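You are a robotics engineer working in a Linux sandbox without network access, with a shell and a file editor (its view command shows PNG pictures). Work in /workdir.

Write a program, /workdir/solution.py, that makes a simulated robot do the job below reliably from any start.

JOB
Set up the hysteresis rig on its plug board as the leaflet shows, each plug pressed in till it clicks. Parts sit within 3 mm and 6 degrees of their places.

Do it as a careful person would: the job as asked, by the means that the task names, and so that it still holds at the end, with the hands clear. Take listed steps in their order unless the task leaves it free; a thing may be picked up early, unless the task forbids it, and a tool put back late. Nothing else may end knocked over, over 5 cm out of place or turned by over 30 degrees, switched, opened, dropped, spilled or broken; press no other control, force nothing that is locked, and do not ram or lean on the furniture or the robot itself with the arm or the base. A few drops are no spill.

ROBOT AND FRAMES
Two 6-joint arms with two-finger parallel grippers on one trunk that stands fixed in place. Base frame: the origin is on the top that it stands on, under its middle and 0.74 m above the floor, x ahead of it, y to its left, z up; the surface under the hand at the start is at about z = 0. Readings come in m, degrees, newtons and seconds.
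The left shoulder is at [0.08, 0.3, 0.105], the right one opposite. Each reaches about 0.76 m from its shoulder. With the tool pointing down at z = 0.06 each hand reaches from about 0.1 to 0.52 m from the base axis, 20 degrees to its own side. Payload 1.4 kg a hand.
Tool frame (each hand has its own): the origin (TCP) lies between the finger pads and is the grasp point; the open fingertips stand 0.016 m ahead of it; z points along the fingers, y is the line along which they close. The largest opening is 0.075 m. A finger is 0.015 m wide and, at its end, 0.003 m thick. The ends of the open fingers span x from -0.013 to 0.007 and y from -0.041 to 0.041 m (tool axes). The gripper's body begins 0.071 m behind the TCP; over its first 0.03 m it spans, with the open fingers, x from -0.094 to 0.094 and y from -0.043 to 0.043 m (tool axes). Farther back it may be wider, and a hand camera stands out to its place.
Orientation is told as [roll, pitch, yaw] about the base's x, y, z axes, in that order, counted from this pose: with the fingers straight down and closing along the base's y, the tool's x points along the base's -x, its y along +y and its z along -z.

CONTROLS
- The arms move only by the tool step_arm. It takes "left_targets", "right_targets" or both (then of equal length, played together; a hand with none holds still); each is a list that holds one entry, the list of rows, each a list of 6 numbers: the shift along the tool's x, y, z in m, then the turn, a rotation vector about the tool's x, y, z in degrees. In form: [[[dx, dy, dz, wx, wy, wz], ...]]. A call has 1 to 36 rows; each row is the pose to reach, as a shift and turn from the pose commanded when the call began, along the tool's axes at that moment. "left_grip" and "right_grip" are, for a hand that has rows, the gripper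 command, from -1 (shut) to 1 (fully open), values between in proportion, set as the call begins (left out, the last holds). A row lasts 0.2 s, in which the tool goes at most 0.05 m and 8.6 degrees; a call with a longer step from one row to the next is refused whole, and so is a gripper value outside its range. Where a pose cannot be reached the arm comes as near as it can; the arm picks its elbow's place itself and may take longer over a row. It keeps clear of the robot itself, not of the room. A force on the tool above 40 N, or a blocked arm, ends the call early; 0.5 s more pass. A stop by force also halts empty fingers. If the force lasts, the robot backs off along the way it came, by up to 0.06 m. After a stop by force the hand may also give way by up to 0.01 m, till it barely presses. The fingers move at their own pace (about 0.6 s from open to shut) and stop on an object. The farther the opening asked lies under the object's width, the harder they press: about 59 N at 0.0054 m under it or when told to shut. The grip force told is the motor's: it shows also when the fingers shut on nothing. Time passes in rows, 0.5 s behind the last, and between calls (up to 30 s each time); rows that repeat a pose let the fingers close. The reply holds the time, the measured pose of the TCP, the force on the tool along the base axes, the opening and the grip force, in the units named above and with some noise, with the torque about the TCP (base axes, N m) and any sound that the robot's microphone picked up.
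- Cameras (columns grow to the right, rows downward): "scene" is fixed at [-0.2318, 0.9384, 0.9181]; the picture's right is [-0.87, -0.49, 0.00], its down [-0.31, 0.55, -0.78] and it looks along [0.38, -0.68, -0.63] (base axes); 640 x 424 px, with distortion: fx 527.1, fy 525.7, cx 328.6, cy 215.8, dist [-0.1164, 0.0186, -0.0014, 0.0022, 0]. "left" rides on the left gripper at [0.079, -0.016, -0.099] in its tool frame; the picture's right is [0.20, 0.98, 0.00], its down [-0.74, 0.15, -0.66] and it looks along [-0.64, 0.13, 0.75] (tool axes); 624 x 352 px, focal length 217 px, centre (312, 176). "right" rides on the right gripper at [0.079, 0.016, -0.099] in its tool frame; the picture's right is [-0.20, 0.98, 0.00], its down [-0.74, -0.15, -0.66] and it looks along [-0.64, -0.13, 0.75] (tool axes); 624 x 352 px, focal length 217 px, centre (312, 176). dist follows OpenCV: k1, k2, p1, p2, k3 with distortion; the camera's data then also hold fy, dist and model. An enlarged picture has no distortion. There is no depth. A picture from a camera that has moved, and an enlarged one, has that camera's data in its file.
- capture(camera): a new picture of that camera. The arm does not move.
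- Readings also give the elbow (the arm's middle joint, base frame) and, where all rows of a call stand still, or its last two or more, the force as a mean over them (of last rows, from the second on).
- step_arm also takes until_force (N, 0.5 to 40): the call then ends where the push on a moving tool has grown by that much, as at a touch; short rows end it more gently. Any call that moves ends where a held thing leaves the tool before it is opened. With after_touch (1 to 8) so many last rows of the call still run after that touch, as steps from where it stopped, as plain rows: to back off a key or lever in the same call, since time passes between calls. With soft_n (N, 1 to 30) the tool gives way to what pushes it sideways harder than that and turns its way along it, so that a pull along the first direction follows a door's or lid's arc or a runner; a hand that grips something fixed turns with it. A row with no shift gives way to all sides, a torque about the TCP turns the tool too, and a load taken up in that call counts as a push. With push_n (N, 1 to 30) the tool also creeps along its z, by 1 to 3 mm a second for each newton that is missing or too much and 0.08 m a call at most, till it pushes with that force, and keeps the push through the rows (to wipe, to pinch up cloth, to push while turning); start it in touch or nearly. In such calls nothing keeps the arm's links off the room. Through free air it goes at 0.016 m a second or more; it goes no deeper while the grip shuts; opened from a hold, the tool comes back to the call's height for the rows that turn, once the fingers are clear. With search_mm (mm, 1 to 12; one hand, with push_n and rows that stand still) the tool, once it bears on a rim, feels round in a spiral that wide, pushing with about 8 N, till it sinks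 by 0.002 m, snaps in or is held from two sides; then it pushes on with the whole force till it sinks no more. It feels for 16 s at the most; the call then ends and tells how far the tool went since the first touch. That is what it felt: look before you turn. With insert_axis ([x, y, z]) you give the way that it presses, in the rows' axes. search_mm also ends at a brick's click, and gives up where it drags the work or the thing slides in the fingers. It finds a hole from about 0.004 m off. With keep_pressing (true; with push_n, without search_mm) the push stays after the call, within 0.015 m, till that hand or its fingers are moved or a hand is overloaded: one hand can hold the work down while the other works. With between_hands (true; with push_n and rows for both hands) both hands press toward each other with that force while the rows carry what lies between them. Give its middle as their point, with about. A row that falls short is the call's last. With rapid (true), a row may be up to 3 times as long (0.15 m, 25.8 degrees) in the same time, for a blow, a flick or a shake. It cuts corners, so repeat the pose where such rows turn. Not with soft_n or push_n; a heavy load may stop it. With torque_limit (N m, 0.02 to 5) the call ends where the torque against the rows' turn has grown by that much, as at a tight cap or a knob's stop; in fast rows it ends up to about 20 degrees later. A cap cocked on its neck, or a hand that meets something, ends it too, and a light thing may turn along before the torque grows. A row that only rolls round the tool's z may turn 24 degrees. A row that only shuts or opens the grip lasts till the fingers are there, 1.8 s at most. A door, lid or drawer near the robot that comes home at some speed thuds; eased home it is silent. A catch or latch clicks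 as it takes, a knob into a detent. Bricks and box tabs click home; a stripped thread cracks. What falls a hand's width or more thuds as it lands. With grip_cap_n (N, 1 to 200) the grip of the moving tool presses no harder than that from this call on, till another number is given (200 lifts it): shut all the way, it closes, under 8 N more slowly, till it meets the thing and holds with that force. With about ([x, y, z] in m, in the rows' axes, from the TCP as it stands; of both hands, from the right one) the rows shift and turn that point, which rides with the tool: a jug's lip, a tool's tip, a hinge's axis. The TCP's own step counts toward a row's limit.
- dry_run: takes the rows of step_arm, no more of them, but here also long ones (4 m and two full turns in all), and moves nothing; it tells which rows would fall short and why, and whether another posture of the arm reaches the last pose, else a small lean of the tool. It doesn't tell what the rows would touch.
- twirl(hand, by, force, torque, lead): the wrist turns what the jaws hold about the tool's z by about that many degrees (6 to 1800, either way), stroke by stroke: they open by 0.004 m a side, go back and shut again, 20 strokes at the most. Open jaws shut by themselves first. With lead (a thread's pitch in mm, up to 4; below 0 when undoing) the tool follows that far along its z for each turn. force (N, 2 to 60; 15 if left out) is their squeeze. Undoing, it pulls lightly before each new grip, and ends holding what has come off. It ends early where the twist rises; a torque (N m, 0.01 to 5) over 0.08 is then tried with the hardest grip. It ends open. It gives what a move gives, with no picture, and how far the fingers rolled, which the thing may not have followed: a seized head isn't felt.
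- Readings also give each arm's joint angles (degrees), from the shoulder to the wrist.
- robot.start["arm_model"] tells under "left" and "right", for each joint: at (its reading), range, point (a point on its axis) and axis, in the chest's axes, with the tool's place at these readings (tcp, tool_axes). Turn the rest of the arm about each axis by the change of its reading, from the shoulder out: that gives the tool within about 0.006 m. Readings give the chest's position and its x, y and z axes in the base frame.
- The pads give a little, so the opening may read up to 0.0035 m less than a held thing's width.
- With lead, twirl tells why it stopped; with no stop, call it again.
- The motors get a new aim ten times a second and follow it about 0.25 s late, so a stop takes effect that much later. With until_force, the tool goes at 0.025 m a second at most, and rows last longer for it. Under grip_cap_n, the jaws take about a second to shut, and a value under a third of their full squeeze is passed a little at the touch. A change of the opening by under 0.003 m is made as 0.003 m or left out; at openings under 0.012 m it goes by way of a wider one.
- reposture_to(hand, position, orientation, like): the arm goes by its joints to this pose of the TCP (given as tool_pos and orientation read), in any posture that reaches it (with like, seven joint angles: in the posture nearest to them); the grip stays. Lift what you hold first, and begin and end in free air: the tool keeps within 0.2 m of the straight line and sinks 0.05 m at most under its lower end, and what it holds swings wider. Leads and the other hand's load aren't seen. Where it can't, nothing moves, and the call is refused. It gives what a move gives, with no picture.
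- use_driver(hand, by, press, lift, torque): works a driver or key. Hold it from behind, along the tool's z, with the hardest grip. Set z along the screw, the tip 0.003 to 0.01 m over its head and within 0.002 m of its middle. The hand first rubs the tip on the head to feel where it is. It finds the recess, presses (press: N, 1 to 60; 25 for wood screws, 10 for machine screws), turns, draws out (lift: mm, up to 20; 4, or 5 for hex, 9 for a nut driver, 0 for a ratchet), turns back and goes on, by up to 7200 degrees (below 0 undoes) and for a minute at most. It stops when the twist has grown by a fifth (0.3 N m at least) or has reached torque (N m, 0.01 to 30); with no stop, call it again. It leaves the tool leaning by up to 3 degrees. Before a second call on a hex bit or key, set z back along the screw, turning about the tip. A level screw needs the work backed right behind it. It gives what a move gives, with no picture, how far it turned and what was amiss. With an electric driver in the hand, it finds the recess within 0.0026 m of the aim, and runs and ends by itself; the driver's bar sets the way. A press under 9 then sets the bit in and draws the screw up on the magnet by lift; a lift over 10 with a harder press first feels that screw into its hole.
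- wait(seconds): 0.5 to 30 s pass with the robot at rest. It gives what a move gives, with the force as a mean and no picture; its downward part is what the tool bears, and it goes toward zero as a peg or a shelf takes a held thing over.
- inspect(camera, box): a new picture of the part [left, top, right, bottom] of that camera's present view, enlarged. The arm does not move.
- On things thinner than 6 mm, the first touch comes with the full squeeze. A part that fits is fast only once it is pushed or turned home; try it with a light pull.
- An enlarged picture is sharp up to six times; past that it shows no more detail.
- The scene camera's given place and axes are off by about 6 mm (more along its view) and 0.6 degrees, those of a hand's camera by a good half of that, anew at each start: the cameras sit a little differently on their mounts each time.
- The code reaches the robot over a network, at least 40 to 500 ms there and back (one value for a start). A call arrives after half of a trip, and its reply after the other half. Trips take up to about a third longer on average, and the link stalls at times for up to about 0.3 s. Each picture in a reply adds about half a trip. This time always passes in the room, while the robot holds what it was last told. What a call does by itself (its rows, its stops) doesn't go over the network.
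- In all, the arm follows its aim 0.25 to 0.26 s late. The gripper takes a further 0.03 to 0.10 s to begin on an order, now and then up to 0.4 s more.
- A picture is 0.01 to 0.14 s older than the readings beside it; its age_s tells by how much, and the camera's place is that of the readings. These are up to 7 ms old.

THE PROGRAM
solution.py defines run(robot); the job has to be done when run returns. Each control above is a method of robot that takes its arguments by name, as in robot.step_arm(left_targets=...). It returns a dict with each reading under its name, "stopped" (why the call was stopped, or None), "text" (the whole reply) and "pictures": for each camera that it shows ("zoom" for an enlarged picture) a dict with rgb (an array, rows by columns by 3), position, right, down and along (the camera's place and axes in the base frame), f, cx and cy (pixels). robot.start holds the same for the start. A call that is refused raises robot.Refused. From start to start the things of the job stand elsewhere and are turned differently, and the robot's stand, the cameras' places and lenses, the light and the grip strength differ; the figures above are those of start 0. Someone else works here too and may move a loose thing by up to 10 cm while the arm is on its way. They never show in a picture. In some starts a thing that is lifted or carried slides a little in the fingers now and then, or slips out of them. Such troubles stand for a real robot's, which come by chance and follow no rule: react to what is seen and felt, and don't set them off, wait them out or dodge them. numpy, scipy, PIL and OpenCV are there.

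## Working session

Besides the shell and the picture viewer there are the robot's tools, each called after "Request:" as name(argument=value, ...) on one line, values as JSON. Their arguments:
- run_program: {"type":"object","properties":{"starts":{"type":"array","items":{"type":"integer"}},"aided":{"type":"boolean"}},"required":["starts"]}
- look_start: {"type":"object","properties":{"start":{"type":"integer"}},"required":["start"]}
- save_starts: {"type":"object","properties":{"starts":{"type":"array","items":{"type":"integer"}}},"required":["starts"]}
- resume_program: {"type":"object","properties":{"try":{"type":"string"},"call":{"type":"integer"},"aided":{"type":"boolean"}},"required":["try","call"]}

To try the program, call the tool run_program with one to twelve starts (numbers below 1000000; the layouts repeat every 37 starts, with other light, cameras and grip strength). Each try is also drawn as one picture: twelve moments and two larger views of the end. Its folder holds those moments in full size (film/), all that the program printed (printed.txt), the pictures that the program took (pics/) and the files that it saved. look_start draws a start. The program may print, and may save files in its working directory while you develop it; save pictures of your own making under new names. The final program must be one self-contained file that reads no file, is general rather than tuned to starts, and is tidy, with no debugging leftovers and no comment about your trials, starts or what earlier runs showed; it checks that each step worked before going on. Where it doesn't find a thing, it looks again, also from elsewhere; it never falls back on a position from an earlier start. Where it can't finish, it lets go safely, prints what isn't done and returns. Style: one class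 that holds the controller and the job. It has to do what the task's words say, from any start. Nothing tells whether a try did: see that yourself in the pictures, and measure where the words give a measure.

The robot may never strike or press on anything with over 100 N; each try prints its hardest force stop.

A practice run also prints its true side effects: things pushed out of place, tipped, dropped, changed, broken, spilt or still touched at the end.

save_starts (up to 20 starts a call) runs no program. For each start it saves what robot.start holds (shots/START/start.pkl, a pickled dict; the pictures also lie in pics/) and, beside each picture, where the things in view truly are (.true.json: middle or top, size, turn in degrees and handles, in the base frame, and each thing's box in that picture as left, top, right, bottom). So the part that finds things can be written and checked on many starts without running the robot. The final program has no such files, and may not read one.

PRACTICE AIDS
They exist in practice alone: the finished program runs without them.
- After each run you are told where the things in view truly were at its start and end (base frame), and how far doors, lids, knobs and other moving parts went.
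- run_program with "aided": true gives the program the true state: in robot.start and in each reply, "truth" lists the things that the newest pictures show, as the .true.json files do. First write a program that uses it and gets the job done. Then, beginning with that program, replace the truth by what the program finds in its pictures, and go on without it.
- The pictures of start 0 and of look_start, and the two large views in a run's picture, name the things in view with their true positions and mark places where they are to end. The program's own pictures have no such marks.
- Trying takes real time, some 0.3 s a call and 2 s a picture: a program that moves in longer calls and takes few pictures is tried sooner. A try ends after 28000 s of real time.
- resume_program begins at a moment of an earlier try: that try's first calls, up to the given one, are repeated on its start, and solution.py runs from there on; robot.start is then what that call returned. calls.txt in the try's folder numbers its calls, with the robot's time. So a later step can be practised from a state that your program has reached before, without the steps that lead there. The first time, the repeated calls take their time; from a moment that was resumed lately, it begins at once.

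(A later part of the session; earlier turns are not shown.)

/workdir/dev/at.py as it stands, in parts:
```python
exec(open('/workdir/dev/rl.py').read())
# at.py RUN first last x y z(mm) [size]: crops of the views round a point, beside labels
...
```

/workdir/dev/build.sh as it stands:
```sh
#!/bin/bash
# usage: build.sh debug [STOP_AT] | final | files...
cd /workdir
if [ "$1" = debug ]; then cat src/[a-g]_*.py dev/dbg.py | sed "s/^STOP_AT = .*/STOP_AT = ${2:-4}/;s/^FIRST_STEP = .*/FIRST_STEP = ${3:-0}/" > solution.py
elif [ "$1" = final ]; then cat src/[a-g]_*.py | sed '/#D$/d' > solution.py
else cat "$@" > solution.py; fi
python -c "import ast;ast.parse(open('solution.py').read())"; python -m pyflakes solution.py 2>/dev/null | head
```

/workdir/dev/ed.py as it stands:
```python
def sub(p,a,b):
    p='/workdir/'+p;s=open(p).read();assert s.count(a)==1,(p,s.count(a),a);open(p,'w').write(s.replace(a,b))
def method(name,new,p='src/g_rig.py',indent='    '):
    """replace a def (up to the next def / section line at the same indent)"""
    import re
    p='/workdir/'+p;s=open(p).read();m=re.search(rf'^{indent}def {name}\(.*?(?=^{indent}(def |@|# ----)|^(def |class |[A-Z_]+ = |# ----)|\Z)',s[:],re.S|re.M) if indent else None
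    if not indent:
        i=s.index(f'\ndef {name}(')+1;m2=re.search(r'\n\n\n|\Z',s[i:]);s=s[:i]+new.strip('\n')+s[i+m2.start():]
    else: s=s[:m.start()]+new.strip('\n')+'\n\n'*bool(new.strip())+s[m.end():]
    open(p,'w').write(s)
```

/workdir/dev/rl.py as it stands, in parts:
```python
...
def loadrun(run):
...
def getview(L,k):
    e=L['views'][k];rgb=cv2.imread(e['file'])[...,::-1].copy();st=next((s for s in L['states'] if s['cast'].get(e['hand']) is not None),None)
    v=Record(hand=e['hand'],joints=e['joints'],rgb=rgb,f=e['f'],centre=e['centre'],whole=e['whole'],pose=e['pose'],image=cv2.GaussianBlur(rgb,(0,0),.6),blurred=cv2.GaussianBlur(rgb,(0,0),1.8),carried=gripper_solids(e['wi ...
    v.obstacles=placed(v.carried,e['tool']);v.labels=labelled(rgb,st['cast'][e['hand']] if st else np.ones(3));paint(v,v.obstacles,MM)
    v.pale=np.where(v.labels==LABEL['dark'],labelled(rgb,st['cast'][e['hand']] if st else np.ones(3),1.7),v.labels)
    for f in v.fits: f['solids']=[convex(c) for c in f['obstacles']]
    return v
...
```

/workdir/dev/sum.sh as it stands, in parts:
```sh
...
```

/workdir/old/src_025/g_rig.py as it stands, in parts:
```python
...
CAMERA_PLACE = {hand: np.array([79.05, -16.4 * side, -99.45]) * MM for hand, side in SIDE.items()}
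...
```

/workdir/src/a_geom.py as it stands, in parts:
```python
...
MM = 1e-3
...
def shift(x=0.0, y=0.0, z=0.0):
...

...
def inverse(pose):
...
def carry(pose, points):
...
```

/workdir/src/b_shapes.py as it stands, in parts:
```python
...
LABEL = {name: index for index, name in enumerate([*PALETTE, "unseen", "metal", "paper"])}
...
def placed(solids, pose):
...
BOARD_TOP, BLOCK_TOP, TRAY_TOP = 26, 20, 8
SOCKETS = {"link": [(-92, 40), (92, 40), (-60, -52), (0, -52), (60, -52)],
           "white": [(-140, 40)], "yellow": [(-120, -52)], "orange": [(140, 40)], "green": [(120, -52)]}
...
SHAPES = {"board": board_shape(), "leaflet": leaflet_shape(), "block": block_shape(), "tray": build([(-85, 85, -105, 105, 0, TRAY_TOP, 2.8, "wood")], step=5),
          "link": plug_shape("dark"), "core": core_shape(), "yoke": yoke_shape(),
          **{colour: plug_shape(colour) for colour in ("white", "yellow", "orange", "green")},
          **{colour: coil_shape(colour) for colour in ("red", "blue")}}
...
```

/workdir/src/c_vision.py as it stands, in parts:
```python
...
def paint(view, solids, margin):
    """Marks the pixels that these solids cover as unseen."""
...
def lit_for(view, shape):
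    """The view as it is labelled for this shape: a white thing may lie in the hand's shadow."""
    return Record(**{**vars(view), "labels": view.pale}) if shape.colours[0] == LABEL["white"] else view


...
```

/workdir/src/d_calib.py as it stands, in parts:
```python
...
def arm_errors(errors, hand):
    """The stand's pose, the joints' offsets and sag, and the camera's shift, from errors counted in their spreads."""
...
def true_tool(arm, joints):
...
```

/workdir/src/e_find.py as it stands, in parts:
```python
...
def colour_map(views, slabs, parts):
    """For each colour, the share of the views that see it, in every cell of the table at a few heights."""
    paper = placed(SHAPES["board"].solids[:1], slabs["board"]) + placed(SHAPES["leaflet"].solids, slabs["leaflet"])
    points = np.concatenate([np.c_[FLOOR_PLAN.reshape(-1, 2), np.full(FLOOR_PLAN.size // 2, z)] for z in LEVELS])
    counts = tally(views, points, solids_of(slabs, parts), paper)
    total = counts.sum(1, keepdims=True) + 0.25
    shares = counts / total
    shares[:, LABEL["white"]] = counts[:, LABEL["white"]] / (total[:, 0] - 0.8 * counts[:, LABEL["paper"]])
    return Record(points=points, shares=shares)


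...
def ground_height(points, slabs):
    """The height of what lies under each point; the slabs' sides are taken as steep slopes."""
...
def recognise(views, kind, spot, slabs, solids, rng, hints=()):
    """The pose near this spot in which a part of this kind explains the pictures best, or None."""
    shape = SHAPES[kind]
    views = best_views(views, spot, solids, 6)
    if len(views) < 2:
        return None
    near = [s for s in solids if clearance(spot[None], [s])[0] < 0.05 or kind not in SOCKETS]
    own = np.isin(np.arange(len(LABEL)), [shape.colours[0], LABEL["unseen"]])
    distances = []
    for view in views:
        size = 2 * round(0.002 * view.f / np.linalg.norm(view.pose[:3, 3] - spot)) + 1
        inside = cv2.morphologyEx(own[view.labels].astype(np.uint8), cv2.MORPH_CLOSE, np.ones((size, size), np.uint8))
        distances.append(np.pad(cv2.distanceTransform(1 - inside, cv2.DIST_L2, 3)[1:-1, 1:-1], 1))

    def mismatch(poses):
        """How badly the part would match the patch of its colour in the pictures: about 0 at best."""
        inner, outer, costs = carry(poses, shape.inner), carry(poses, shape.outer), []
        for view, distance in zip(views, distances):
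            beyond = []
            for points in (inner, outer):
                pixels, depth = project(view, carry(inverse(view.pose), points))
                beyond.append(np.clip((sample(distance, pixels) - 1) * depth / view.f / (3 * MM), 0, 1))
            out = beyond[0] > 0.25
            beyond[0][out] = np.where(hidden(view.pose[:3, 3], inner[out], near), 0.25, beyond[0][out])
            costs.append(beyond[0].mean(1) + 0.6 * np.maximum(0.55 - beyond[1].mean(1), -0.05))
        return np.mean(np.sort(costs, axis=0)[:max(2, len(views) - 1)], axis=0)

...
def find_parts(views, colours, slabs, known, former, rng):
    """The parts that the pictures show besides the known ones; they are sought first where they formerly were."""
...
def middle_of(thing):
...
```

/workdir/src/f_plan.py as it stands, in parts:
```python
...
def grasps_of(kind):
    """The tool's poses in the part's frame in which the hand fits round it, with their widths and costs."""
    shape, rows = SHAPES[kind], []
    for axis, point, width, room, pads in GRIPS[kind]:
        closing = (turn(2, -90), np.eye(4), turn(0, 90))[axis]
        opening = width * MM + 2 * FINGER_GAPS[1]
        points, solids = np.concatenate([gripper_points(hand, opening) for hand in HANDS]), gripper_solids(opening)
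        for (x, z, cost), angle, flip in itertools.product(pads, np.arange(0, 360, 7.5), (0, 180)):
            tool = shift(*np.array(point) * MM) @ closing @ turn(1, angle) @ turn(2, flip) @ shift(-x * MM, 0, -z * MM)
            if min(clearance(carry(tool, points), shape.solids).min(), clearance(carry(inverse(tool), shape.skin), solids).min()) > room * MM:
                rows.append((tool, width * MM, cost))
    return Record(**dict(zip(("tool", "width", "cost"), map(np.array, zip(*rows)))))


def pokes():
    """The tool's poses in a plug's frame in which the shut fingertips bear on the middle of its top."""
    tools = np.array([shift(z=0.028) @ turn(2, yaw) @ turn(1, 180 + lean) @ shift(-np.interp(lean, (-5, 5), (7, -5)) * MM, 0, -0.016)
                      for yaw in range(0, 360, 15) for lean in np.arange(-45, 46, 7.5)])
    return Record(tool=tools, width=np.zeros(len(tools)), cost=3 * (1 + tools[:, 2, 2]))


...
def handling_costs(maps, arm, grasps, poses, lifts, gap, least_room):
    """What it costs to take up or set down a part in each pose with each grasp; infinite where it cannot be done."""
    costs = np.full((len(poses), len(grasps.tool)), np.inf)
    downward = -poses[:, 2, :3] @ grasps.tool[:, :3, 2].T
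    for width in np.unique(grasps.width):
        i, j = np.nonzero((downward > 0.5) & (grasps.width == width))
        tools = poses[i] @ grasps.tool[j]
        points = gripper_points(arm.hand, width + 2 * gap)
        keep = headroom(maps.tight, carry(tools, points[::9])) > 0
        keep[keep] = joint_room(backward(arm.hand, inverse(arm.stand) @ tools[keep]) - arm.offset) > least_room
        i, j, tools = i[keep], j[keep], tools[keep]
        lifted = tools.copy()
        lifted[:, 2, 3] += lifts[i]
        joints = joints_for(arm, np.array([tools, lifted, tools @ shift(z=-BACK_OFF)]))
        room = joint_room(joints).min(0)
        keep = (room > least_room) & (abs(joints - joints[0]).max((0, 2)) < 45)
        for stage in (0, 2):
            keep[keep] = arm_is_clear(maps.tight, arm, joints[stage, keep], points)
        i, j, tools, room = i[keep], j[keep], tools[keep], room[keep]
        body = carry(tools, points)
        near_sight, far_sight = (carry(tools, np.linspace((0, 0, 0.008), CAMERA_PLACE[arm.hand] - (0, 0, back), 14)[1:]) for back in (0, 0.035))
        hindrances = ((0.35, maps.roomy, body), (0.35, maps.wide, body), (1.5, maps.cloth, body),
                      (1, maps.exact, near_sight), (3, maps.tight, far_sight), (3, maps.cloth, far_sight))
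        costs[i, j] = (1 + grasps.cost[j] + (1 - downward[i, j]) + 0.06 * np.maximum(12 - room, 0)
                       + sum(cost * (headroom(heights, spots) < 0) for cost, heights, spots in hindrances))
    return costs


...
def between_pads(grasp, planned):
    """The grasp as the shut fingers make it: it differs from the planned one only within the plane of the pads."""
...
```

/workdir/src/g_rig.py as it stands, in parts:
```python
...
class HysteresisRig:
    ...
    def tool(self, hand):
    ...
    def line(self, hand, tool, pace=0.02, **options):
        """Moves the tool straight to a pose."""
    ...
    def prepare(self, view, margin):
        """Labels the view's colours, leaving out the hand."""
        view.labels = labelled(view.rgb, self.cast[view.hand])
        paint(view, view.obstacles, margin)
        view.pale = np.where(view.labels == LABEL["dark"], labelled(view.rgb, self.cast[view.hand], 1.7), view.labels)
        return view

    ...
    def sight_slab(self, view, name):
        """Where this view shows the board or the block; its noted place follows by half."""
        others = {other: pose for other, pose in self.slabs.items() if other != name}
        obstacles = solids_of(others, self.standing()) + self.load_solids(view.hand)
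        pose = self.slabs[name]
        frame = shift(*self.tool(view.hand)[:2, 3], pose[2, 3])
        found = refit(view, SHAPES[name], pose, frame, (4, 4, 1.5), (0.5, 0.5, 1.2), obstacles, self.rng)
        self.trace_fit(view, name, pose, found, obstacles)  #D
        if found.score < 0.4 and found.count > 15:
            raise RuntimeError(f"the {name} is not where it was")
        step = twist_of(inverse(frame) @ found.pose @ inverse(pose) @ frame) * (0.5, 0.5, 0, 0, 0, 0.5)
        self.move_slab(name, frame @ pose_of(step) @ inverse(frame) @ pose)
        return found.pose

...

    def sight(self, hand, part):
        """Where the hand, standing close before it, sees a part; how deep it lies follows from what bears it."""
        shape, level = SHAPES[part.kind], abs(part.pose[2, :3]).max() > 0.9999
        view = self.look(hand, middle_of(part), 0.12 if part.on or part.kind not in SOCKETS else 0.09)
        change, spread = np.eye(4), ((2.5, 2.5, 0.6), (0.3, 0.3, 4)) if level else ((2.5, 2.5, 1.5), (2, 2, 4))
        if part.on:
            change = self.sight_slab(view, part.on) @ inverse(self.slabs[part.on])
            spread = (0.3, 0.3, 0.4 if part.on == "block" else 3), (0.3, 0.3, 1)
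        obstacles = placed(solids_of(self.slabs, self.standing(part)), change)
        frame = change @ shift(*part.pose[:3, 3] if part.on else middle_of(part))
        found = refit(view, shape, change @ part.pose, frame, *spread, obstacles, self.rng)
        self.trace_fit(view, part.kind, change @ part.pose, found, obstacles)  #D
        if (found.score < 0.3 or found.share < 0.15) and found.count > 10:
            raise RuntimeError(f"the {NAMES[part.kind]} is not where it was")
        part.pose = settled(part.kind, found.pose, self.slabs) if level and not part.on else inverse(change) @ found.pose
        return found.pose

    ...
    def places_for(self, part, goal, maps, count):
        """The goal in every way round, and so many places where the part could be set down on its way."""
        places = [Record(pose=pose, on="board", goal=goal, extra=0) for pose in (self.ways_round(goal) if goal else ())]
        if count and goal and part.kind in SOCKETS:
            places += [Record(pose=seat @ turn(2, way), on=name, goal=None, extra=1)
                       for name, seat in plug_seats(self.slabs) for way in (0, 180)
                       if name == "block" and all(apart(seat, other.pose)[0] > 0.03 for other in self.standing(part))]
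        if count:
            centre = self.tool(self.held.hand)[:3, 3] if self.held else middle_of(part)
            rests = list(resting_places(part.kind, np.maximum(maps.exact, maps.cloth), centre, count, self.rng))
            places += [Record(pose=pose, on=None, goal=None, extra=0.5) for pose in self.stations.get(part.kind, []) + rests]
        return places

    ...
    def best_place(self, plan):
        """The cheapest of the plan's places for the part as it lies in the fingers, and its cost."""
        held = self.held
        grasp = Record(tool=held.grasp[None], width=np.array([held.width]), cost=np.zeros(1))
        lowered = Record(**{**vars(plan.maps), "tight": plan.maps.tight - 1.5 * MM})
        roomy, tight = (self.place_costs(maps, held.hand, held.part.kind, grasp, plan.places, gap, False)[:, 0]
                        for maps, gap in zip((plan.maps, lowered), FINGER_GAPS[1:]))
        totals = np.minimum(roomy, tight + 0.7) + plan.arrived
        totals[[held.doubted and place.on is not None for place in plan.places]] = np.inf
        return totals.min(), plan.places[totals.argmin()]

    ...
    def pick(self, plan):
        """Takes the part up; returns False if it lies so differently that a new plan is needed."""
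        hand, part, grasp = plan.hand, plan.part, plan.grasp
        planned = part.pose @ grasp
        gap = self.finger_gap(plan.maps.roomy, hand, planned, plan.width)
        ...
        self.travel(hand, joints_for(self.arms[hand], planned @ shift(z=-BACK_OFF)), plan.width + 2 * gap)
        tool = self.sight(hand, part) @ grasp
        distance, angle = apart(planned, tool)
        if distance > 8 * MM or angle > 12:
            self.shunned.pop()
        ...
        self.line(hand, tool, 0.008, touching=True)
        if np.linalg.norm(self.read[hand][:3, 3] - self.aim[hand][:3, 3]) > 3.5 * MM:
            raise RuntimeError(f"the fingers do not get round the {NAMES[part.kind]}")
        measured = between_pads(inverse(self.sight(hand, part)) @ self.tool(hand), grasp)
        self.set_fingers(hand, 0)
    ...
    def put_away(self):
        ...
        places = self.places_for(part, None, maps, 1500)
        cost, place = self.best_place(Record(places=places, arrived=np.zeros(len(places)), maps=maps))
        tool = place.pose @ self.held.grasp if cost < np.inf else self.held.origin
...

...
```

View /workdir/viz/f.png

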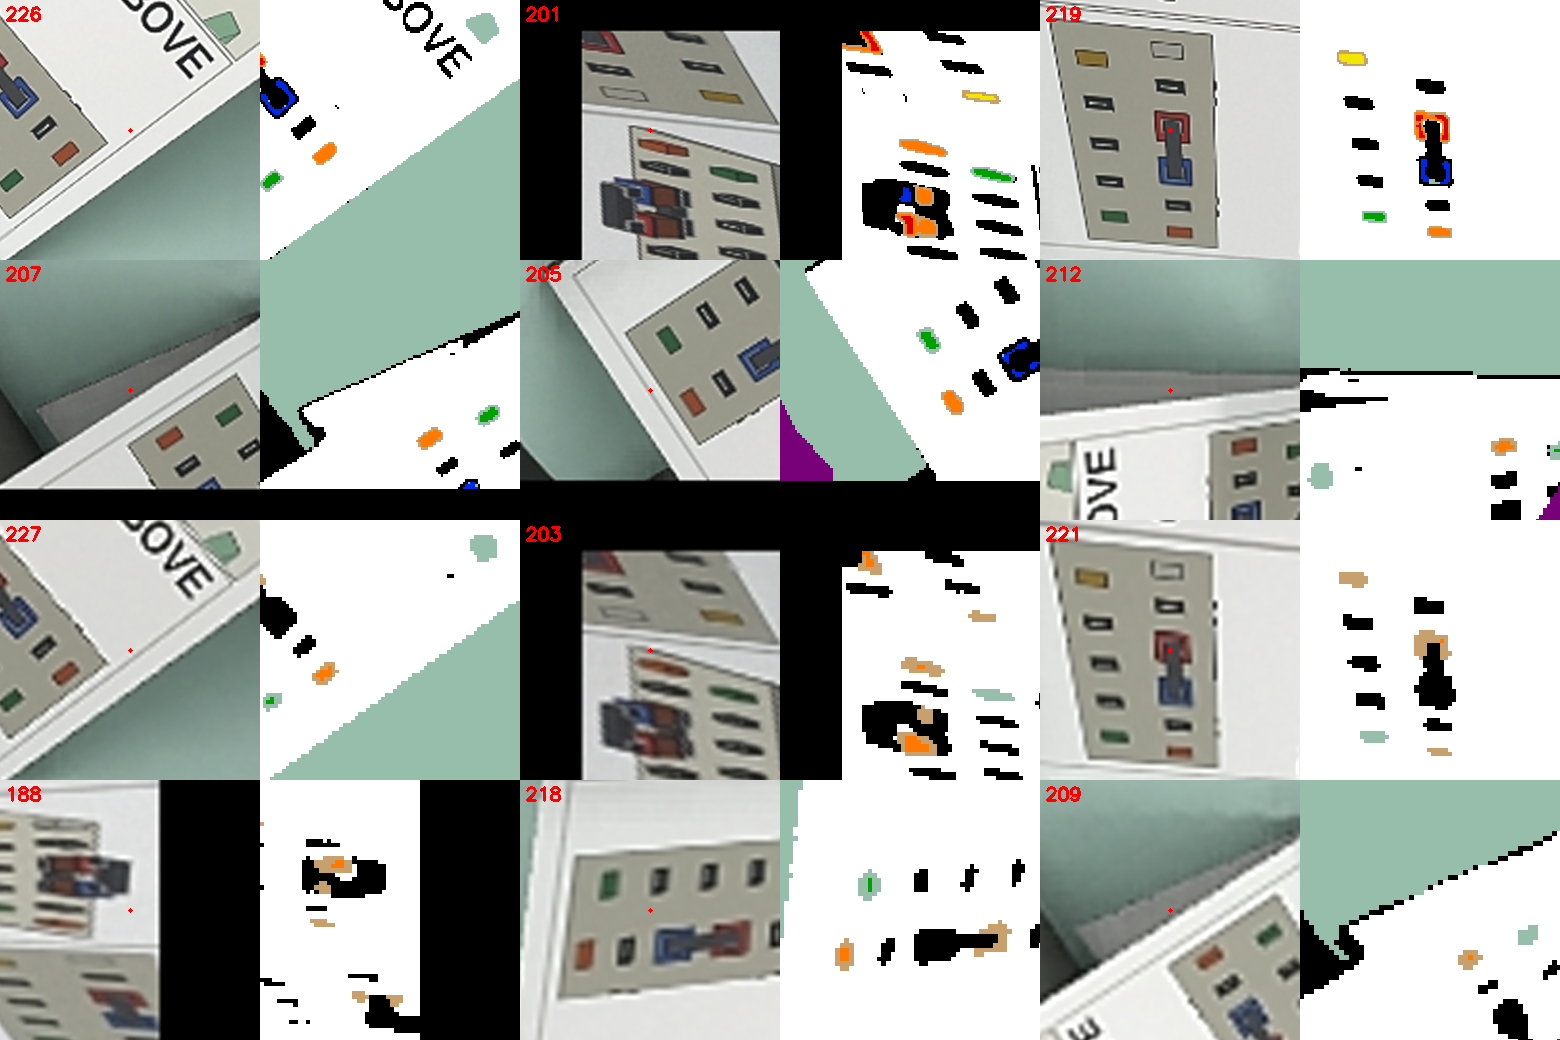

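```bash
cd /workdir && cat dev/ed.py && cat > /tmp/e4.py <<'E'
exec(open('/workdir/dev/ed.py').read())
sub('src/c_vision.py','''    """The view as it is labelled for this shape: a white thing may lie in the hand's shadow."""
    return Record(**{**vars(view), "labels": view.pale}) if shape.colours[0] == LABEL["white"] else view''',
'''    """The view as it is labelled for this shape: a bright thing may lie in the hand's shadow."""
    return view if shape.colours[0] == LABEL["dark"] else Record(**{**vars(view), "labels": view.pale})''')
sub('src/g_rig.py','self.cast[view.hand], 1.7)','self.cast[view.hand], 2)')
sub('dev/rl.py','np.ones(3),1.7)','np.ones(3),2)')
sub('src/g_rig.py','if found.score < 0.4 and found.count > 15:','if found.score < 0.3 and found.count > 15:')
sub('src/g_rig.py','''    def sight(self, hand, part):
        """Where the hand, standing close before it, sees a part; how deep it lies follows from what bears it."""''',
'''    def sight(self, hand, part, again=False):
        """Where the hand, standing close before it, sees a part; how deep it lies follows from what bears it."""''')
sub('src/g_rig.py','''        if part.on:
            change = self.sight_slab''','''        if again:
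            spread = np.minimum(spread[0], 1.3), np.minimum(spread[1], 2)
        if part.on:
            change = self.sight_slab''')
sub('src/g_rig.py','if (found.score < 0.3 or found.share < 0.15) and found.count > 10:','if (found.score < 0.2 if again else found.score < 0.3 or found.share < 0.15) and found.count > 10:')
sub('src/g_rig.py','''        tool = self.sight(hand, part) @ grasp
        self.line(hand, tool @ shift(z=-0.022))''','''        tool = self.sight(hand, part, again=True) @ grasp
        self.line(hand, tool @ shift(z=-0.022))''')
sub('src/g_rig.py','measured = between_pads(inverse(self.sight(hand, part)) @','measured = between_pads(inverse(self.sight(hand, part, again=True)) @')
sub('src/g_rig.py','self.aim[hand][:3, 3]) > 3.5 * MM:','self.aim[hand][:3, 3]) > 5 * MM:')
sub('src/f_plan.py','''        near_sight, far_sight = (carry(tools, np.linspace((0, 0, 0.008), CAMERA_PLACE[arm.hand] - (0, 0, back), 14)[1:]) for back in (0, 0.035))
''','''        near_sight, far_sight = (carry(tools, np.linspace((0, 0, 0.008), CAMERA_PLACE[arm.hand] - (0, 0, back), 14)[1:]) for back in (0, 0.035))
        ground = carry(poses[i], grasps.outline)[..., 2].min(1)
''')
sub('src/f_plan.py','''                       + sum(cost''','''                       + 2 * (near_sight[:, -1, 2] < ground + 8 * MM) + sum(cost''')
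sub('src/f_plan.py','''    return Record(**dict(zip(("tool", "width", "cost"), map(np.array, zip(*rows)))))''','''    return Record(outline=shape.outline, **dict(zip(("tool", "width", "cost"), map(np.array, zip(*rows)))))''')
sub('src/f_plan.py','return Record(tool=tools, width=np.zeros','return Record(outline=SHAPES["link"].outline, tool=tools, width=np.zeros')
sub('src/g_rig.py','grasp = Record(tool=held.grasp[None],','grasp = Record(outline=SHAPES[held.part.kind].outline, tool=held.grasp[None],')
sub('src/g_rig.py','''            places += [Record(pose=pose, on=None, goal=None, extra=0.5) for pose in self.stations.get(part.kind, []) + rests]''',
'''            places += [Record(pose=pose, on=None, goal=None, extra=0.5 + (pose[2, 3] > BOARD_TOP * MM and part.kind in SOCKETS))
                       for pose in self.stations.get(part.kind, []) + rests]''')
sub('src/g_rig.py','arrived=np.zeros(len(places)), maps=maps))','arrived=np.array([3 * place.extra for place in places]), maps=maps))')
sub('src/e_find.py','''    return Record(points=points, shares=shares)''','''    x, _, z = carry(inverse(slabs["leaflet"]), points).T
    shares[(abs(x) < 0.23) & (z < -0.015)] = 0
    return Record(points=points, shares=shares)''')
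sub('src/e_find.py','''    distances = []
    for view in views:''','''    on_white = kind == "white" and ground_height(spot[None], slabs)[0] > (BOARD_TOP - 1) * MM
    distances = []
    for view in views:''')
sub('src/e_find.py','''costs.append(beyond[0].mean(1) + 0.6 * np.maximum(0.55 - beyond[1].mean(1), -0.05))''','''costs.append(beyond[0].mean(1) + (0.05 if on_white else 0.6) * np.maximum(0.55 - beyond[1].mean(1), -0.05))''')
E
python /tmp/e4.py && cat > dev/t20.py <<'E'
exec(open('/workdir/dev/rl.py').read())
# t20.py RUN n: redo the n-th 'parts' search of a run offline
def survey_views(L,n):
    ks=[i for i,s in enumerate(L['states']) if s['tag']=='parts'];k=ks[n];st=L['states'][k]
    j=k
    while j>0 and L['states'][j-1]['tag']=='parts': j-=1
    first=L['states'][j-1]['views'] if j else 0
    views=[]
    for i in range(first,st['views']):
        v=getview(L,i);v.index=i;arm=arm_errors(st['errors'],v.hand);tool=true_tool(arm,v.joints);v.pose=tool@st['mounts'][v.hand]@arm.mount;v.obstacles=placed(v.carried,tool);paint(v,v.obstacles,3*MM);views.append(v)
    prev=L['states'][j-1] if j else None
    return views,st,prev
if __name__=='__main__' and len(sys.argv)>2:
    L=loadrun(sys.argv[1]);views,st,prev=survey_views(L,int(sys.argv[2]));slabs=st['slabs']
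    known=[Record(**p) for p in st['parts'] if p['goal'] is not None or p['held']]
    former=[Record(**p) for p in prev['parts'] if p['goal'] is None and not p['held']] if prev else []
    t=time.time();col=colour_map(views,slabs,known);found=find_parts(views,col,slabs,known,former,np.random.default_rng(0))
    print(len(views),round(time.time()-t),*(f"{p.kind}{'^'*bool(p.on)}:{p.merit:.2f}{(middle_of(p)*1000).round().astype(int)}" for p in found))
E
export OMP_NUM_THREADS=1; python dev/t20.py 035_start7 2;  python dev/t20.py 035_start5 3
```

```text
def sub(p,a,b):
    p='/workdir/'+p;s=open(p).read();assert s.count(a)==1,(p,s.count(a),a);open(p,'w').write(s.replace(a,b))
def method(name,new,p='src/g_rig.py',indent='    '):
    """replace a def (up to the next def / section line at the same indent)"""
    import re
    p='/workdir/'+p;s=open(p).read();m=re.search(rf'^{indent}def {name}\(.*?(?=^{indent}(def |@|# ----)|^(def |class |[A-Z_]+ = |# ----)|\Z)',s[:],re.S|re.M) if indent else None
    if not indent:
        i=s.index(f'\ndef {name}(')+1;m2=re.search(r'\n\n\n|\Z',s[i:]);s=s[:i]+new.strip('\n')+s[i+m2.start():]
    else: s=s[:m.start()]+new.strip('\n')+'\n\n'*bool(new.strip())+s[m.end():]
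    open(p,'w').write(s)
54 8 yoke:0.71[257 341  19] red:0.72[367 291  27] blue:0.64[351 360  28] orange:0.74[ 463 -151    9] yellow:0.73[ 406 -137    9] green:0.71[ 334 -135    8] white:0.56[335 -53  34] core:0.76[350 410  43]
54 7 yellow^:0.87[ 286 -292   34] orange^:0.94[ 419 -242   34] white:0.61[ 381 -118   35] core:0.69[432 335  43] yoke:0.71[264 322  21] red:0.65[427 248  28] blue:0.60[353 335  27] green:0.83[ 246 -184    9]
```

```bash
cd /workdir && bash dev/build.sh debug 5 0 && python -c "import solution" && echo ok
```

```text
ok
```

Request:
run_program(starts=[8,9,10,13,15,18])

```text
start 8: the program ran to its end; ended at 1378 s after 820 calls; force stops 0; side effects: none; picture: runs/037_start8/film.png
truly, at the start (base frame, m): plug board middle [0.315, 0.054, 0.019], turned -6.0 degrees; ferrite core middle [0.356, 0.394, 0.043], turned 64.0 degrees; red coil middle [0.343, 0.255, 0.026], turned -70.0 degrees; blue coil middle [0.451, 0.445, 0.025], turned -81.0 degrees; ferrite yoke middle [0.268, 0.384, 0.022], turned 148.0 degrees; fuse plug middle [0.491, -0.296, 0.009], turned -20.0 degrees; yellow resistor plug middle [0.289, -0.24, 0.027], turned -90.0 degrees; orange resistor plug middle [0.421, -0.188, 0.027], turned -90.0 degrees; capacitor plug middle [0.355, -0.188, 0.027], turned -90.0 degrees; link plug middle [0.481, -0.241, 0.009], turned 120.0 degrees; link plug middle [0.413, -0.344, 0.009], turned -37.0 degrees; link plug middle [0.355, -0.24, 0.027], turned -90.0 degrees; link plug middle [0.421, -0.24, 0.027], turned -90.0 degrees; link plug middle [0.421, -0.292, 0.027], turned -90.0 degrees; plug block middle [0.355, -0.24, 0.01], turned -90.0 degrees; coil board middle [0.351, 0.35, 0.004], turned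 -93.0 degrees
truly, at the end (base frame, m): plug board middle [0.315, 0.054, 0.019], turned -6.0 degrees; ferrite core middle [0.32, 0.094, 0.061], turned -6.0 degrees; red coil middle [0.354, 0.198, 0.022], turned 24.0 degrees; blue coil middle [0.451, 0.445, 0.025], turned -81.0 degrees; ferrite yoke middle [0.268, 0.385, 0.022], turned 148.0 degrees; fuse plug middle [0.18, 0.109, 0.034], turned -6.0 degrees; yellow resistor plug middle [0.191, 0.015, 0.034], turned 174.0 degrees; orange resistor plug middle [0.459, 0.08, 0.033], turned 174.0 degrees; capacitor plug middle [0.43, -0.009, 0.033], turned 174.0 degrees; link plug middle [0.251, 0.009, 0.033], turned 174.0 degrees; link plug middle [0.31, 0.002, 0.033], turned 174.0 degrees; link plug middle [0.37, -0.003, 0.033], turned 174.0 degrees; link plug middle [0.411, 0.085, 0.033], turned 174.0 degrees; link plug middle [0.228, 0.103, 0.033], turned 174.0 degrees; plug block middle [0.353, -0.24, 0.01], turned -90.0 degrees; coil board middle [0.351, 0.35, 0.004], turned -93.0 degrees
Looking again: the arm was stopped: stopped in row 7 (left hand): the held thing left the tool; the commanded pose is now the measured one
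Looking again: no way to bring the red coil
Looking again: no way to bring the red coil
Looking again: a part had to be put aside
Looking again: no way to bring the red coil
stopped for debugging
done 10 cpu 335

start 9: the program ran to its end; ended at 1091 s after 641 calls; force stops 0; side effects: none; picture: runs/037_start9/film.png
truly, at the start (base frame, m): plug board middle [0.375, 0.15, 0.019], turned -90.0 degrees; ferrite core middle [0.361, 0.474, 0.043], turned -1.0 degrees; red coil middle [0.454, 0.354, 0.026], turned -177.0 degrees; blue coil middle [0.37, 0.541, 0.026], turned 1.0 degrees; ferrite yoke middle [0.291, 0.392, 0.022], turned -145.0 degrees; fuse plug middle [0.312, -0.26, 0.009], turned -85.0 degrees; yellow resistor plug middle [0.227, -0.204, 0.009], turned 91.0 degrees; orange resistor plug middle [0.267, -0.036, 0.013], turned 76.0 degrees; capacitor plug middle [0.355, -0.088, 0.027], turned -90.0 degrees; link plug middle [0.289, -0.088, 0.027], turned -90.0 degrees; link plug middle [0.48, -0.088, 0.009], turned -92.0 degrees; link plug middle [0.355, -0.14, 0.027], turned -90.0 degrees; link plug middle [0.421, -0.268, 0.009], turned 65.0 degrees; link plug middle [0.421, -0.192, 0.027], turned -90.0 degrees; coil board middle [0.355, 0.444, 0.004], turned -87.0 degrees; plug block middle [0.355, -0.14, 0.01], turned -90.0 degrees
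truly, at the end (base frame, m): plug board middle [0.375, 0.15, 0.019], turned -90.0 degrees; ferrite core middle [0.414, 0.149, 0.061], turned -90.0 degrees; red coil middle [0.414, 0.183, 0.066], turned -90.0 degrees; blue coil middle [0.414, 0.115, 0.066], turned 180.0 degrees; ferrite yoke middle [0.415, 0.149, 0.103], turned -90.0 degrees; fuse plug middle [0.415, 0.29, 0.034], turned -90.0 degrees; yellow resistor plug middle [0.323, 0.27, 0.033], turned 90.0 degrees; orange resistor plug middle [0.415, 0.01, 0.033], turned 90.0 degrees; capacitor plug middle [0.323, 0.03, 0.033], turned -90.0 degrees; link plug middle [0.415, 0.242, 0.033], turned 90.0 degrees; link plug middle [0.323, 0.09, 0.034], turned -90.0 degrees; link plug middle [0.323, 0.21, 0.033], turned -90.0 degrees; link plug middle [0.415, 0.058, 0.034], turned -90.0 degrees; link plug middle [0.323, 0.15, 0.033], turned -90.0 degrees; yellow lens cloth middle [0.28, -0.432, 0.022], its own corners [[0.246, -0.351, 0.001], [0.237, -0.424, 0.018], [0.296, -0.565, 0.001], [0.249, -0.448, 0.028]], 18% lying open; coil board middle [0.355, 0.444, 0.004], turned -87.0 degrees
Looking again: the yellow resistor plug is not where it was
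The hysteresis rig is set up.
done 13 cpu 209

start 10: the program ran to its end; ended at 925 s after 528 calls; force stops 0; side effects: none; picture: runs/037_start10/film.png
truly, at the start (base frame, m): plug board middle [0.325, -0.004, 0.019], turned 94.0 degrees; ferrite core middle [0.51, 0.366, 0.01], turned -87.0 degrees; red coil middle [0.439, 0.262, 0.028], turned 116.0 degrees; blue coil middle [0.351, 0.235, 0.028], turned -84.0 degrees; ferrite yoke middle [0.241, 0.256, 0.019], turned -113.0 degrees; fuse plug middle [0.355, -0.342, 0.027], turned -90.0 degrees; yellow resistor plug middle [0.289, -0.29, 0.027], turned -90.0 degrees; orange resistor plug middle [0.421, -0.238, 0.027], turned -90.0 degrees; capacitor plug middle [0.427, -0.185, 0.011], turned 94.0 degrees; link plug middle [0.289, -0.238, 0.027], turned -90.0 degrees; link plug middle [0.271, -0.398, 0.009], turned 66.0 degrees; link plug middle [0.478, -0.255, 0.009], turned 15.0 degrees; link plug middle [0.421, -0.29, 0.027], turned -90.0 degrees; link plug middle [0.421, -0.342, 0.027], turned -90.0 degrees; plug block middle [0.355, -0.29, 0.01], turned -90.0 degrees; coil board middle [0.353, 0.302, 0.004], turned -91.0 degrees
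truly, at the end (base frame, m): plug board middle [0.325, -0.004, 0.019], turned 94.0 degrees; ferrite core middle [0.284, -0.008, 0.061], turned -86.0 degrees; red coil middle [0.287, -0.041, 0.066], turned 94.0 degrees; blue coil middle [0.282, 0.026, 0.066], turned -176.0 degrees; ferrite yoke middle [0.285, -0.008, 0.103], turned -86.0 degrees; fuse plug middle [0.295, -0.147, 0.034], turned -86.0 degrees; yellow resistor plug middle [0.385, -0.12, 0.033], turned -86.0 degrees; orange resistor plug middle [0.275, 0.133, 0.033], turned -86.0 degrees; capacitor plug middle [0.369, 0.119, 0.034], turned 94.0 degrees; link plug middle [0.373, 0.059, 0.033], turned -86.0 degrees; link plug middle [0.381, -0.06, 0.033], turned 94.0 degrees; link plug middle [0.291, -0.099, 0.033], turned -86.0 degrees; link plug middle [0.279, 0.085, 0.033], turned -86.0 degrees; link plug middle [0.377, -0.001, 0.033], turned -86.0 degrees; blue t-shirt middle [0.287, 0.573, 0.044], its own corners (two of the hem, then the upper outer ends) [[0.193, 0.564, 0.003], [0.297, 0.591, 0.002], [0.206, 0.444, 0.012], [0.218, 0.632, 0.001]], the middle of its top edge [0.397, 0.54, 0.005], 12% lying open; yellow lens cloth middle [0.28, -0.582, 0.022], its own corners [[0.246, -0.501, 0.001], [0.237, -0.574, 0.018], [0.296, -0.715, 0.001], [0.249, -0.598, 0.028]], 18% lying open
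The hysteresis rig is set up.
done 13 cpu 154

start 13: the program ran to its end; ended at 835 s after 521 calls; force stops 0; side effects: none; picture: runs/037_start13/film.png
truly, at the start (base frame, m): plug board middle [0.325, -0.05, 0.019], turned -90.0 degrees; ferrite core middle [0.449, 0.164, 0.01], turned 74.0 degrees; red coil middle [0.393, 0.261, 0.028], turned -109.0 degrees; blue coil middle [0.386, 0.336, 0.025], turned 86.0 degrees; ferrite yoke middle [0.192, 0.232, 0.019], turned 55.0 degrees; fuse plug middle [0.305, -0.392, 0.027], turned -90.0 degrees; yellow resistor plug middle [0.257, -0.475, 0.009], turned -113.0 degrees; orange resistor plug middle [0.371, -0.288, 0.027], turned -90.0 degrees; capacitor plug middle [0.428, -0.251, 0.009], turned -100.0 degrees; link plug middle [0.239, -0.288, 0.027], turned -90.0 degrees; link plug middle [0.282, -0.237, 0.013], turned 90.0 degrees; link plug middle [0.305, -0.34, 0.027], turned -90.0 degrees; link plug middle [0.371, -0.34, 0.027], turned -90.0 degrees; link plug middle [0.371, -0.392, 0.027], turned -90.0 degrees; plug block middle [0.305, -0.34, 0.01], turned -90.0 degrees; hysteresis rig leaflet middle [0.575, -0.272, 0.133], turned -89.0 degrees
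truly, at the end (base frame, m): plug board middle [0.325, -0.05, 0.019], turned -90.0 degrees; ferrite core middle [0.364, -0.049, 0.061], turned 90.0 degrees; red coil middle [0.365, -0.015, 0.066], turned -90.0 degrees; blue coil middle [0.365, -0.083, 0.066], turned -90.0 degrees; ferrite yoke middle [0.365, -0.049, 0.103], turned 90.0 degrees; fuse plug middle [0.365, 0.09, 0.033], turned 90.0 degrees; yellow resistor plug middle [0.273, 0.07, 0.034], turned -90.0 degrees; orange resistor plug middle [0.364, -0.19, 0.034], turned -90.0 degrees; capacitor plug middle [0.273, -0.17, 0.033], turned -90.0 degrees; link plug middle [0.365, -0.142, 0.033], turned -90.0 degrees; link plug middle [0.273, -0.11, 0.033], turned 90.0 degrees; link plug middle [0.273, 0.01, 0.034], turned -90.0 degrees; link plug middle [0.365, 0.042, 0.034], turned -90.0 degrees; link plug middle [0.273, -0.05, 0.034], turned -90.0 degrees; blue t-shirt middle [0.237, 0.523, 0.044], its own corners (two of the hem, then the upper outer ends) [[0.143, 0.514, 0.003], [0.247, 0.541, 0.002], [0.156, 0.394, 0.012], [0.168, 0.582, 0.001]], the middle of its top edge [0.347, 0.49, 0.005], 12% lying open; plug block middle [0.305, -0.34, 0.01], turned -90.0 degrees
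The hysteresis rig is set up.
done 13 cpu 143

start 15: the program ran to its end; ended at 1539 s after 940 calls; force stops 1, the hardest at 43 N; side effects: open day tee was pushed out of place; picture: runs/037_start15/film.png
truly, at the start (base frame, m): plug board middle [0.325, 0.0, 0.019], turned -90.0 degrees; ferrite core middle [0.337, 0.432, 0.01], turned -159.0 degrees; red coil middle [0.24, 0.388, 0.026], turned -29.0 degrees; blue coil middle [0.323, 0.234, 0.028], turned 10.0 degrees; ferrite yoke middle [0.241, 0.232, 0.022], turned -121.0 degrees; fuse plug middle [0.305, -0.342, 0.027], turned -90.0 degrees; yellow resistor plug middle [0.313, -0.42, 0.009], turned 99.0 degrees; orange resistor plug middle [0.248, -0.398, 0.009], turned -102.0 degrees; capacitor plug middle [0.254, -0.187, 0.013], turned 90.0 degrees; link plug middle [0.239, -0.238, 0.027], turned -90.0 degrees; link plug middle [0.239, -0.342, 0.027], turned -90.0 degrees; link plug middle [0.441, -0.305, 0.009], turned -178.0 degrees; link plug middle [0.437, -0.235, 0.009], turned 2.0 degrees; link plug middle [0.371, -0.342, 0.027], turned -90.0 degrees; coil board middle [0.315, 0.296, 0.004], turned -88.0 degrees; plug block middle [0.305, -0.29, 0.01], turned -90.0 degrees
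truly, at the end (base frame, m): plug board middle [0.325, 0.0, 0.019], turned -90.0 degrees; ferrite core middle [0.364, 0.001, 0.061], turned 90.0 degrees; red coil middle [0.365, 0.035, 0.066], turned 180.0 degrees; blue coil middle [0.365, -0.033, 0.066], turned 0.0 degrees; ferrite yoke middle [0.364, 0.001, 0.103], turned 90.0 degrees; fuse plug middle [0.365, 0.14, 0.033], turned 90.0 degrees; yellow resistor plug middle [0.273, 0.12, 0.033], turned -90.0 degrees; orange resistor plug middle [0.365, -0.14, 0.033], turned 90.0 degrees; capacitor plug middle [0.273, -0.12, 0.033], turned 90.0 degrees; link plug middle [0.273, 0.0, 0.034], turned -90.0 degrees; link plug middle [0.273, 0.06, 0.034], turned -90.0 degrees; link plug middle [0.272, -0.06, 0.034], turned 90.0 degrees; link plug middle [0.365, -0.092, 0.033], turned -90.0 degrees; link plug middle [0.365, 0.092, 0.033], turned -90.0 degrees; blue t-shirt middle [0.221, 0.558, 0.029], its own corners (two of the hem, then the upper outer ends) [[0.119, 0.552, 0.002], [0.229, 0.571, 0.002], [0.172, 0.403, 0.012], [0.147, 0.648, 0.001]], the middle of its top edge [0.349, 0.531, 0.003], 14% lying open; yellow lens cloth middle [0.23, -0.582, 0.022], its own corners [[0.196, -0.501, 0.001], [0.187, -0.574, 0.018], [0.246, -0.715, 0.001], [0.199, -0.599, 0.028]], 18% lying open
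Looking again: the yellow resistor plug is not where it was
Looking again: the arm was stopped: stopped in row 4 (left hand): the force on the tool passed its limit at 43 N (the readings are from after the stop); the commanded pose is now the measured one
Looking again: the fingers do not get round the ferrite core
Looking again: the fingers do not get round the ferrite core
The hysteresis rig is set up.
done 13 cpu 360

start 18: the program ran to its end; ended at 935 s after 533 calls; force stops 0; side effects: none; picture: runs/037_start18/film.png
truly, at the start (base frame, m): plug board middle [0.388, 0.048, 0.019], turned -90.0 degrees; ferrite core middle [0.447, 0.279, 0.043], turned -164.0 degrees; red coil middle [0.463, 0.366, 0.027], turned 63.0 degrees; blue coil middle [0.343, 0.267, 0.028], turned 87.0 degrees; ferrite yoke middle [0.241, 0.336, 0.019], turned 160.0 degrees; fuse plug middle [0.315, -0.139, 0.015], turned -87.0 degrees; yellow resistor plug middle [0.289, -0.24, 0.027], turned -90.0 degrees; orange resistor plug middle [0.421, -0.188, 0.027], turned -90.0 degrees; capacitor plug middle [0.4, -0.138, 0.015], turned -88.0 degrees; link plug middle [0.289, -0.188, 0.027], turned -90.0 degrees; link plug middle [0.212, -0.296, 0.009], turned -100.0 degrees; link plug middle [0.491, -0.154, 0.009], turned 66.0 degrees; link plug middle [0.421, -0.24, 0.027], turned -90.0 degrees; link plug middle [0.421, -0.292, 0.027], turned -90.0 degrees; plug block middle [0.355, -0.24, 0.01], turned -90.0 degrees; coil board middle [0.35, 0.35, 0.004], turned -91.0 degrees
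truly, at the end (base frame, m): plug board middle [0.388, 0.048, 0.019], turned -89.0 degrees; ferrite core middle [0.427, 0.049, 0.061], turned 91.0 degrees; red coil middle [0.427, 0.083, 0.066], turned 91.0 degrees; blue coil middle [0.427, 0.015, 0.066], turned 1.0 degrees; ferrite yoke middle [0.428, 0.049, 0.103], turned 91.0 degrees; fuse plug middle [0.426, 0.189, 0.033], turned -89.0 degrees; yellow resistor plug middle [0.335, 0.168, 0.033], turned 91.0 degrees; orange resistor plug middle [0.429, -0.091, 0.034], turned -89.0 degrees; capacitor plug middle [0.337, -0.072, 0.033], turned -89.0 degrees; link plug middle [0.427, 0.141, 0.033], turned -89.0 degrees; link plug middle [0.336, 0.048, 0.033], turned -89.0 degrees; link plug middle [0.336, -0.012, 0.033], turned 91.0 degrees; link plug middle [0.428, -0.043, 0.034], turned -89.0 degrees; link plug middle [0.335, 0.108, 0.033], turned -89.0 degrees; yellow lens cloth middle [0.28, -0.532, 0.022], its own corners [[0.246, -0.451, 0.001], [0.237, -0.524, 0.018], [0.296, -0.665, 0.001], [0.249, -0.548, 0.028]], 18% lying open; coil board middle [0.35, 0.35, 0.004], turned -91.0 degrees
The hysteresis rig is set up.
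done 13 cpu 147
```

```bash
cd /workdir; cp -r src old/src_037; bash dev/sum.sh 037_start15 | tail -32 | cut -c1-200; bash dev/sum.sh 037_start8 | tail -22 | cut -c1-200; for s in 9 10 13 18; do bash dev/sum.sh 037_start$s | grep -E "==|TROUBLE|REFUSED|poke|m m m m|t t t" | cut -c1-160; done
```

```text
223 pick link r cost=2.3 on=block -> cost=1 on=board p16+ placed
251 pick link r cost=9.98 on=None -> cost=7.65 on=None
302 pick link r cost=5.73 on=None -> cost=2 on=board s p20+ placed
351 pick link r cost=14.1 on=None -> cost=11.8 on=None
392 pick link r cost=8.66 on=None -> cost=4.92 on=block placed
426 pick link r cost=2.3 on=block -> cost=1 on=board m p12+ placed
461 pick white r cost=5.27 on=block -> cost=2.15 on=board p16+ placed
498 pick yellow r cost=11.7 on=None
516 TROUBLE the yellow resistor plug is not where it was
516 SNAP 308 survey
593 pick yellow r cost=11.7 on=None -> cost=9.79 on=None
645 pick yellow r cost=8.29 on=None -> cost=4.72 on=block m placed
685 pick yellow r cost=2.37 on=block -> cost=1.03 on=board p16+ placed
721 pick orange r cost=9.15 on=None -> cost=7.25 on=None
746 pick orange r cost=5.75 on=None -> cost=2.7 on=board s p20+ placed
787 pick green r cost=9.77 on=None -> cost=7.14 on=None
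819 pick green r cost=5.6 on=None -> cost=2.7 on=board m p16+ placed
871 pick core l cost=10.4 on=None
904 TROUBLE the arm was stopped: stopped in row 4 (left hand): the force on the tool passed its limit at 43 N (the readings are from after the stop); the commanded pose is now the measured one
905 SNAP 542 survey
987 pick core l cost=10.5 on=None
1032 TROUBLE the fingers do not get round the ferrite core
1033 SNAP 624 survey
1115 pick core l cost=12.4 on=None
1159 TROUBLE the fingers do not get round the ferrite core
1161 SNAP 706 survey
1243 pick core l cost=12.4 on=None -> cost=9.77 on=None
1299 pick core l cost=8.28 on=None -> cost=4.52 on=None
1331 pick core l cost=2.63 on=None -> cost=1.07 on=board t placed
1370 pick red l cost=5.34 on=None -> cost=3.71 on=board t placed
1423 pick blue l cost=3.94 on=None -> cost=6.2 on=board t placed
1473 pick yoke l cost=2.51 on=None -> cost=1.45 on=board t placed
367 pick link r cost=5.52 on=None -> cost=1.5 on=board s p16+ placed
413 pick link r cost=12.8 on=None -> cost=9.75 on=None
452 pick link r cost=8.22 on=None -> cost=4.6 on=block placed
487 pick link r cost=2.32 on=block -> cost=1.01 on=board p16+ placed
523 pick orange r cost=5.87 on=block -> cost=4.57 on=block placed
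551 pick orange l cost=2.69 on=block -> cost=1.14 on=board s p20+ placed
599 pick green r cost=2.46 on=block -> cost=1.1 on=board p16+ placed
638 pick white r cost=11.5 on=None -> cost=7 on=None
676 pick white l cost=3.7 on=None -> cost=1.38 on=board m m m s p20+ placed
746 pick yellow r cost=2.3 on=block -> cost=1 on=board m m p20+ placed
798 pick core l cost=2.62 on=None -> cost=1.01 on=board t placed
841 pick red l cost=3.82 on=None -> cost=2.16 on=board
858 TROUBLE the arm was stopped: stopped in row 7 (left hand): the held thing left the tool; the commanded pose is now the measured one
859 SNAP 485 survey
943 pick red l cost=7.08 on=None
986 TROUBLE no way to bring the red coil
1000 SNAP 571 survey
1125 TROUBLE no way to bring the red coil
1142 SNAP 653 survey
1293 TROUBLE a part had to be put aside
1293 SNAP 746 survey
1377 TROUBLE no way to bring the red coil
== 037_start9
518 TROUBLE the yellow resistor plug is not where it was
658 pick yellow l cost=2.37 on=block -> cost=1.2 on=board m m m m p16+ placed
== 037_start10
== 037_start13
== 037_start18
```

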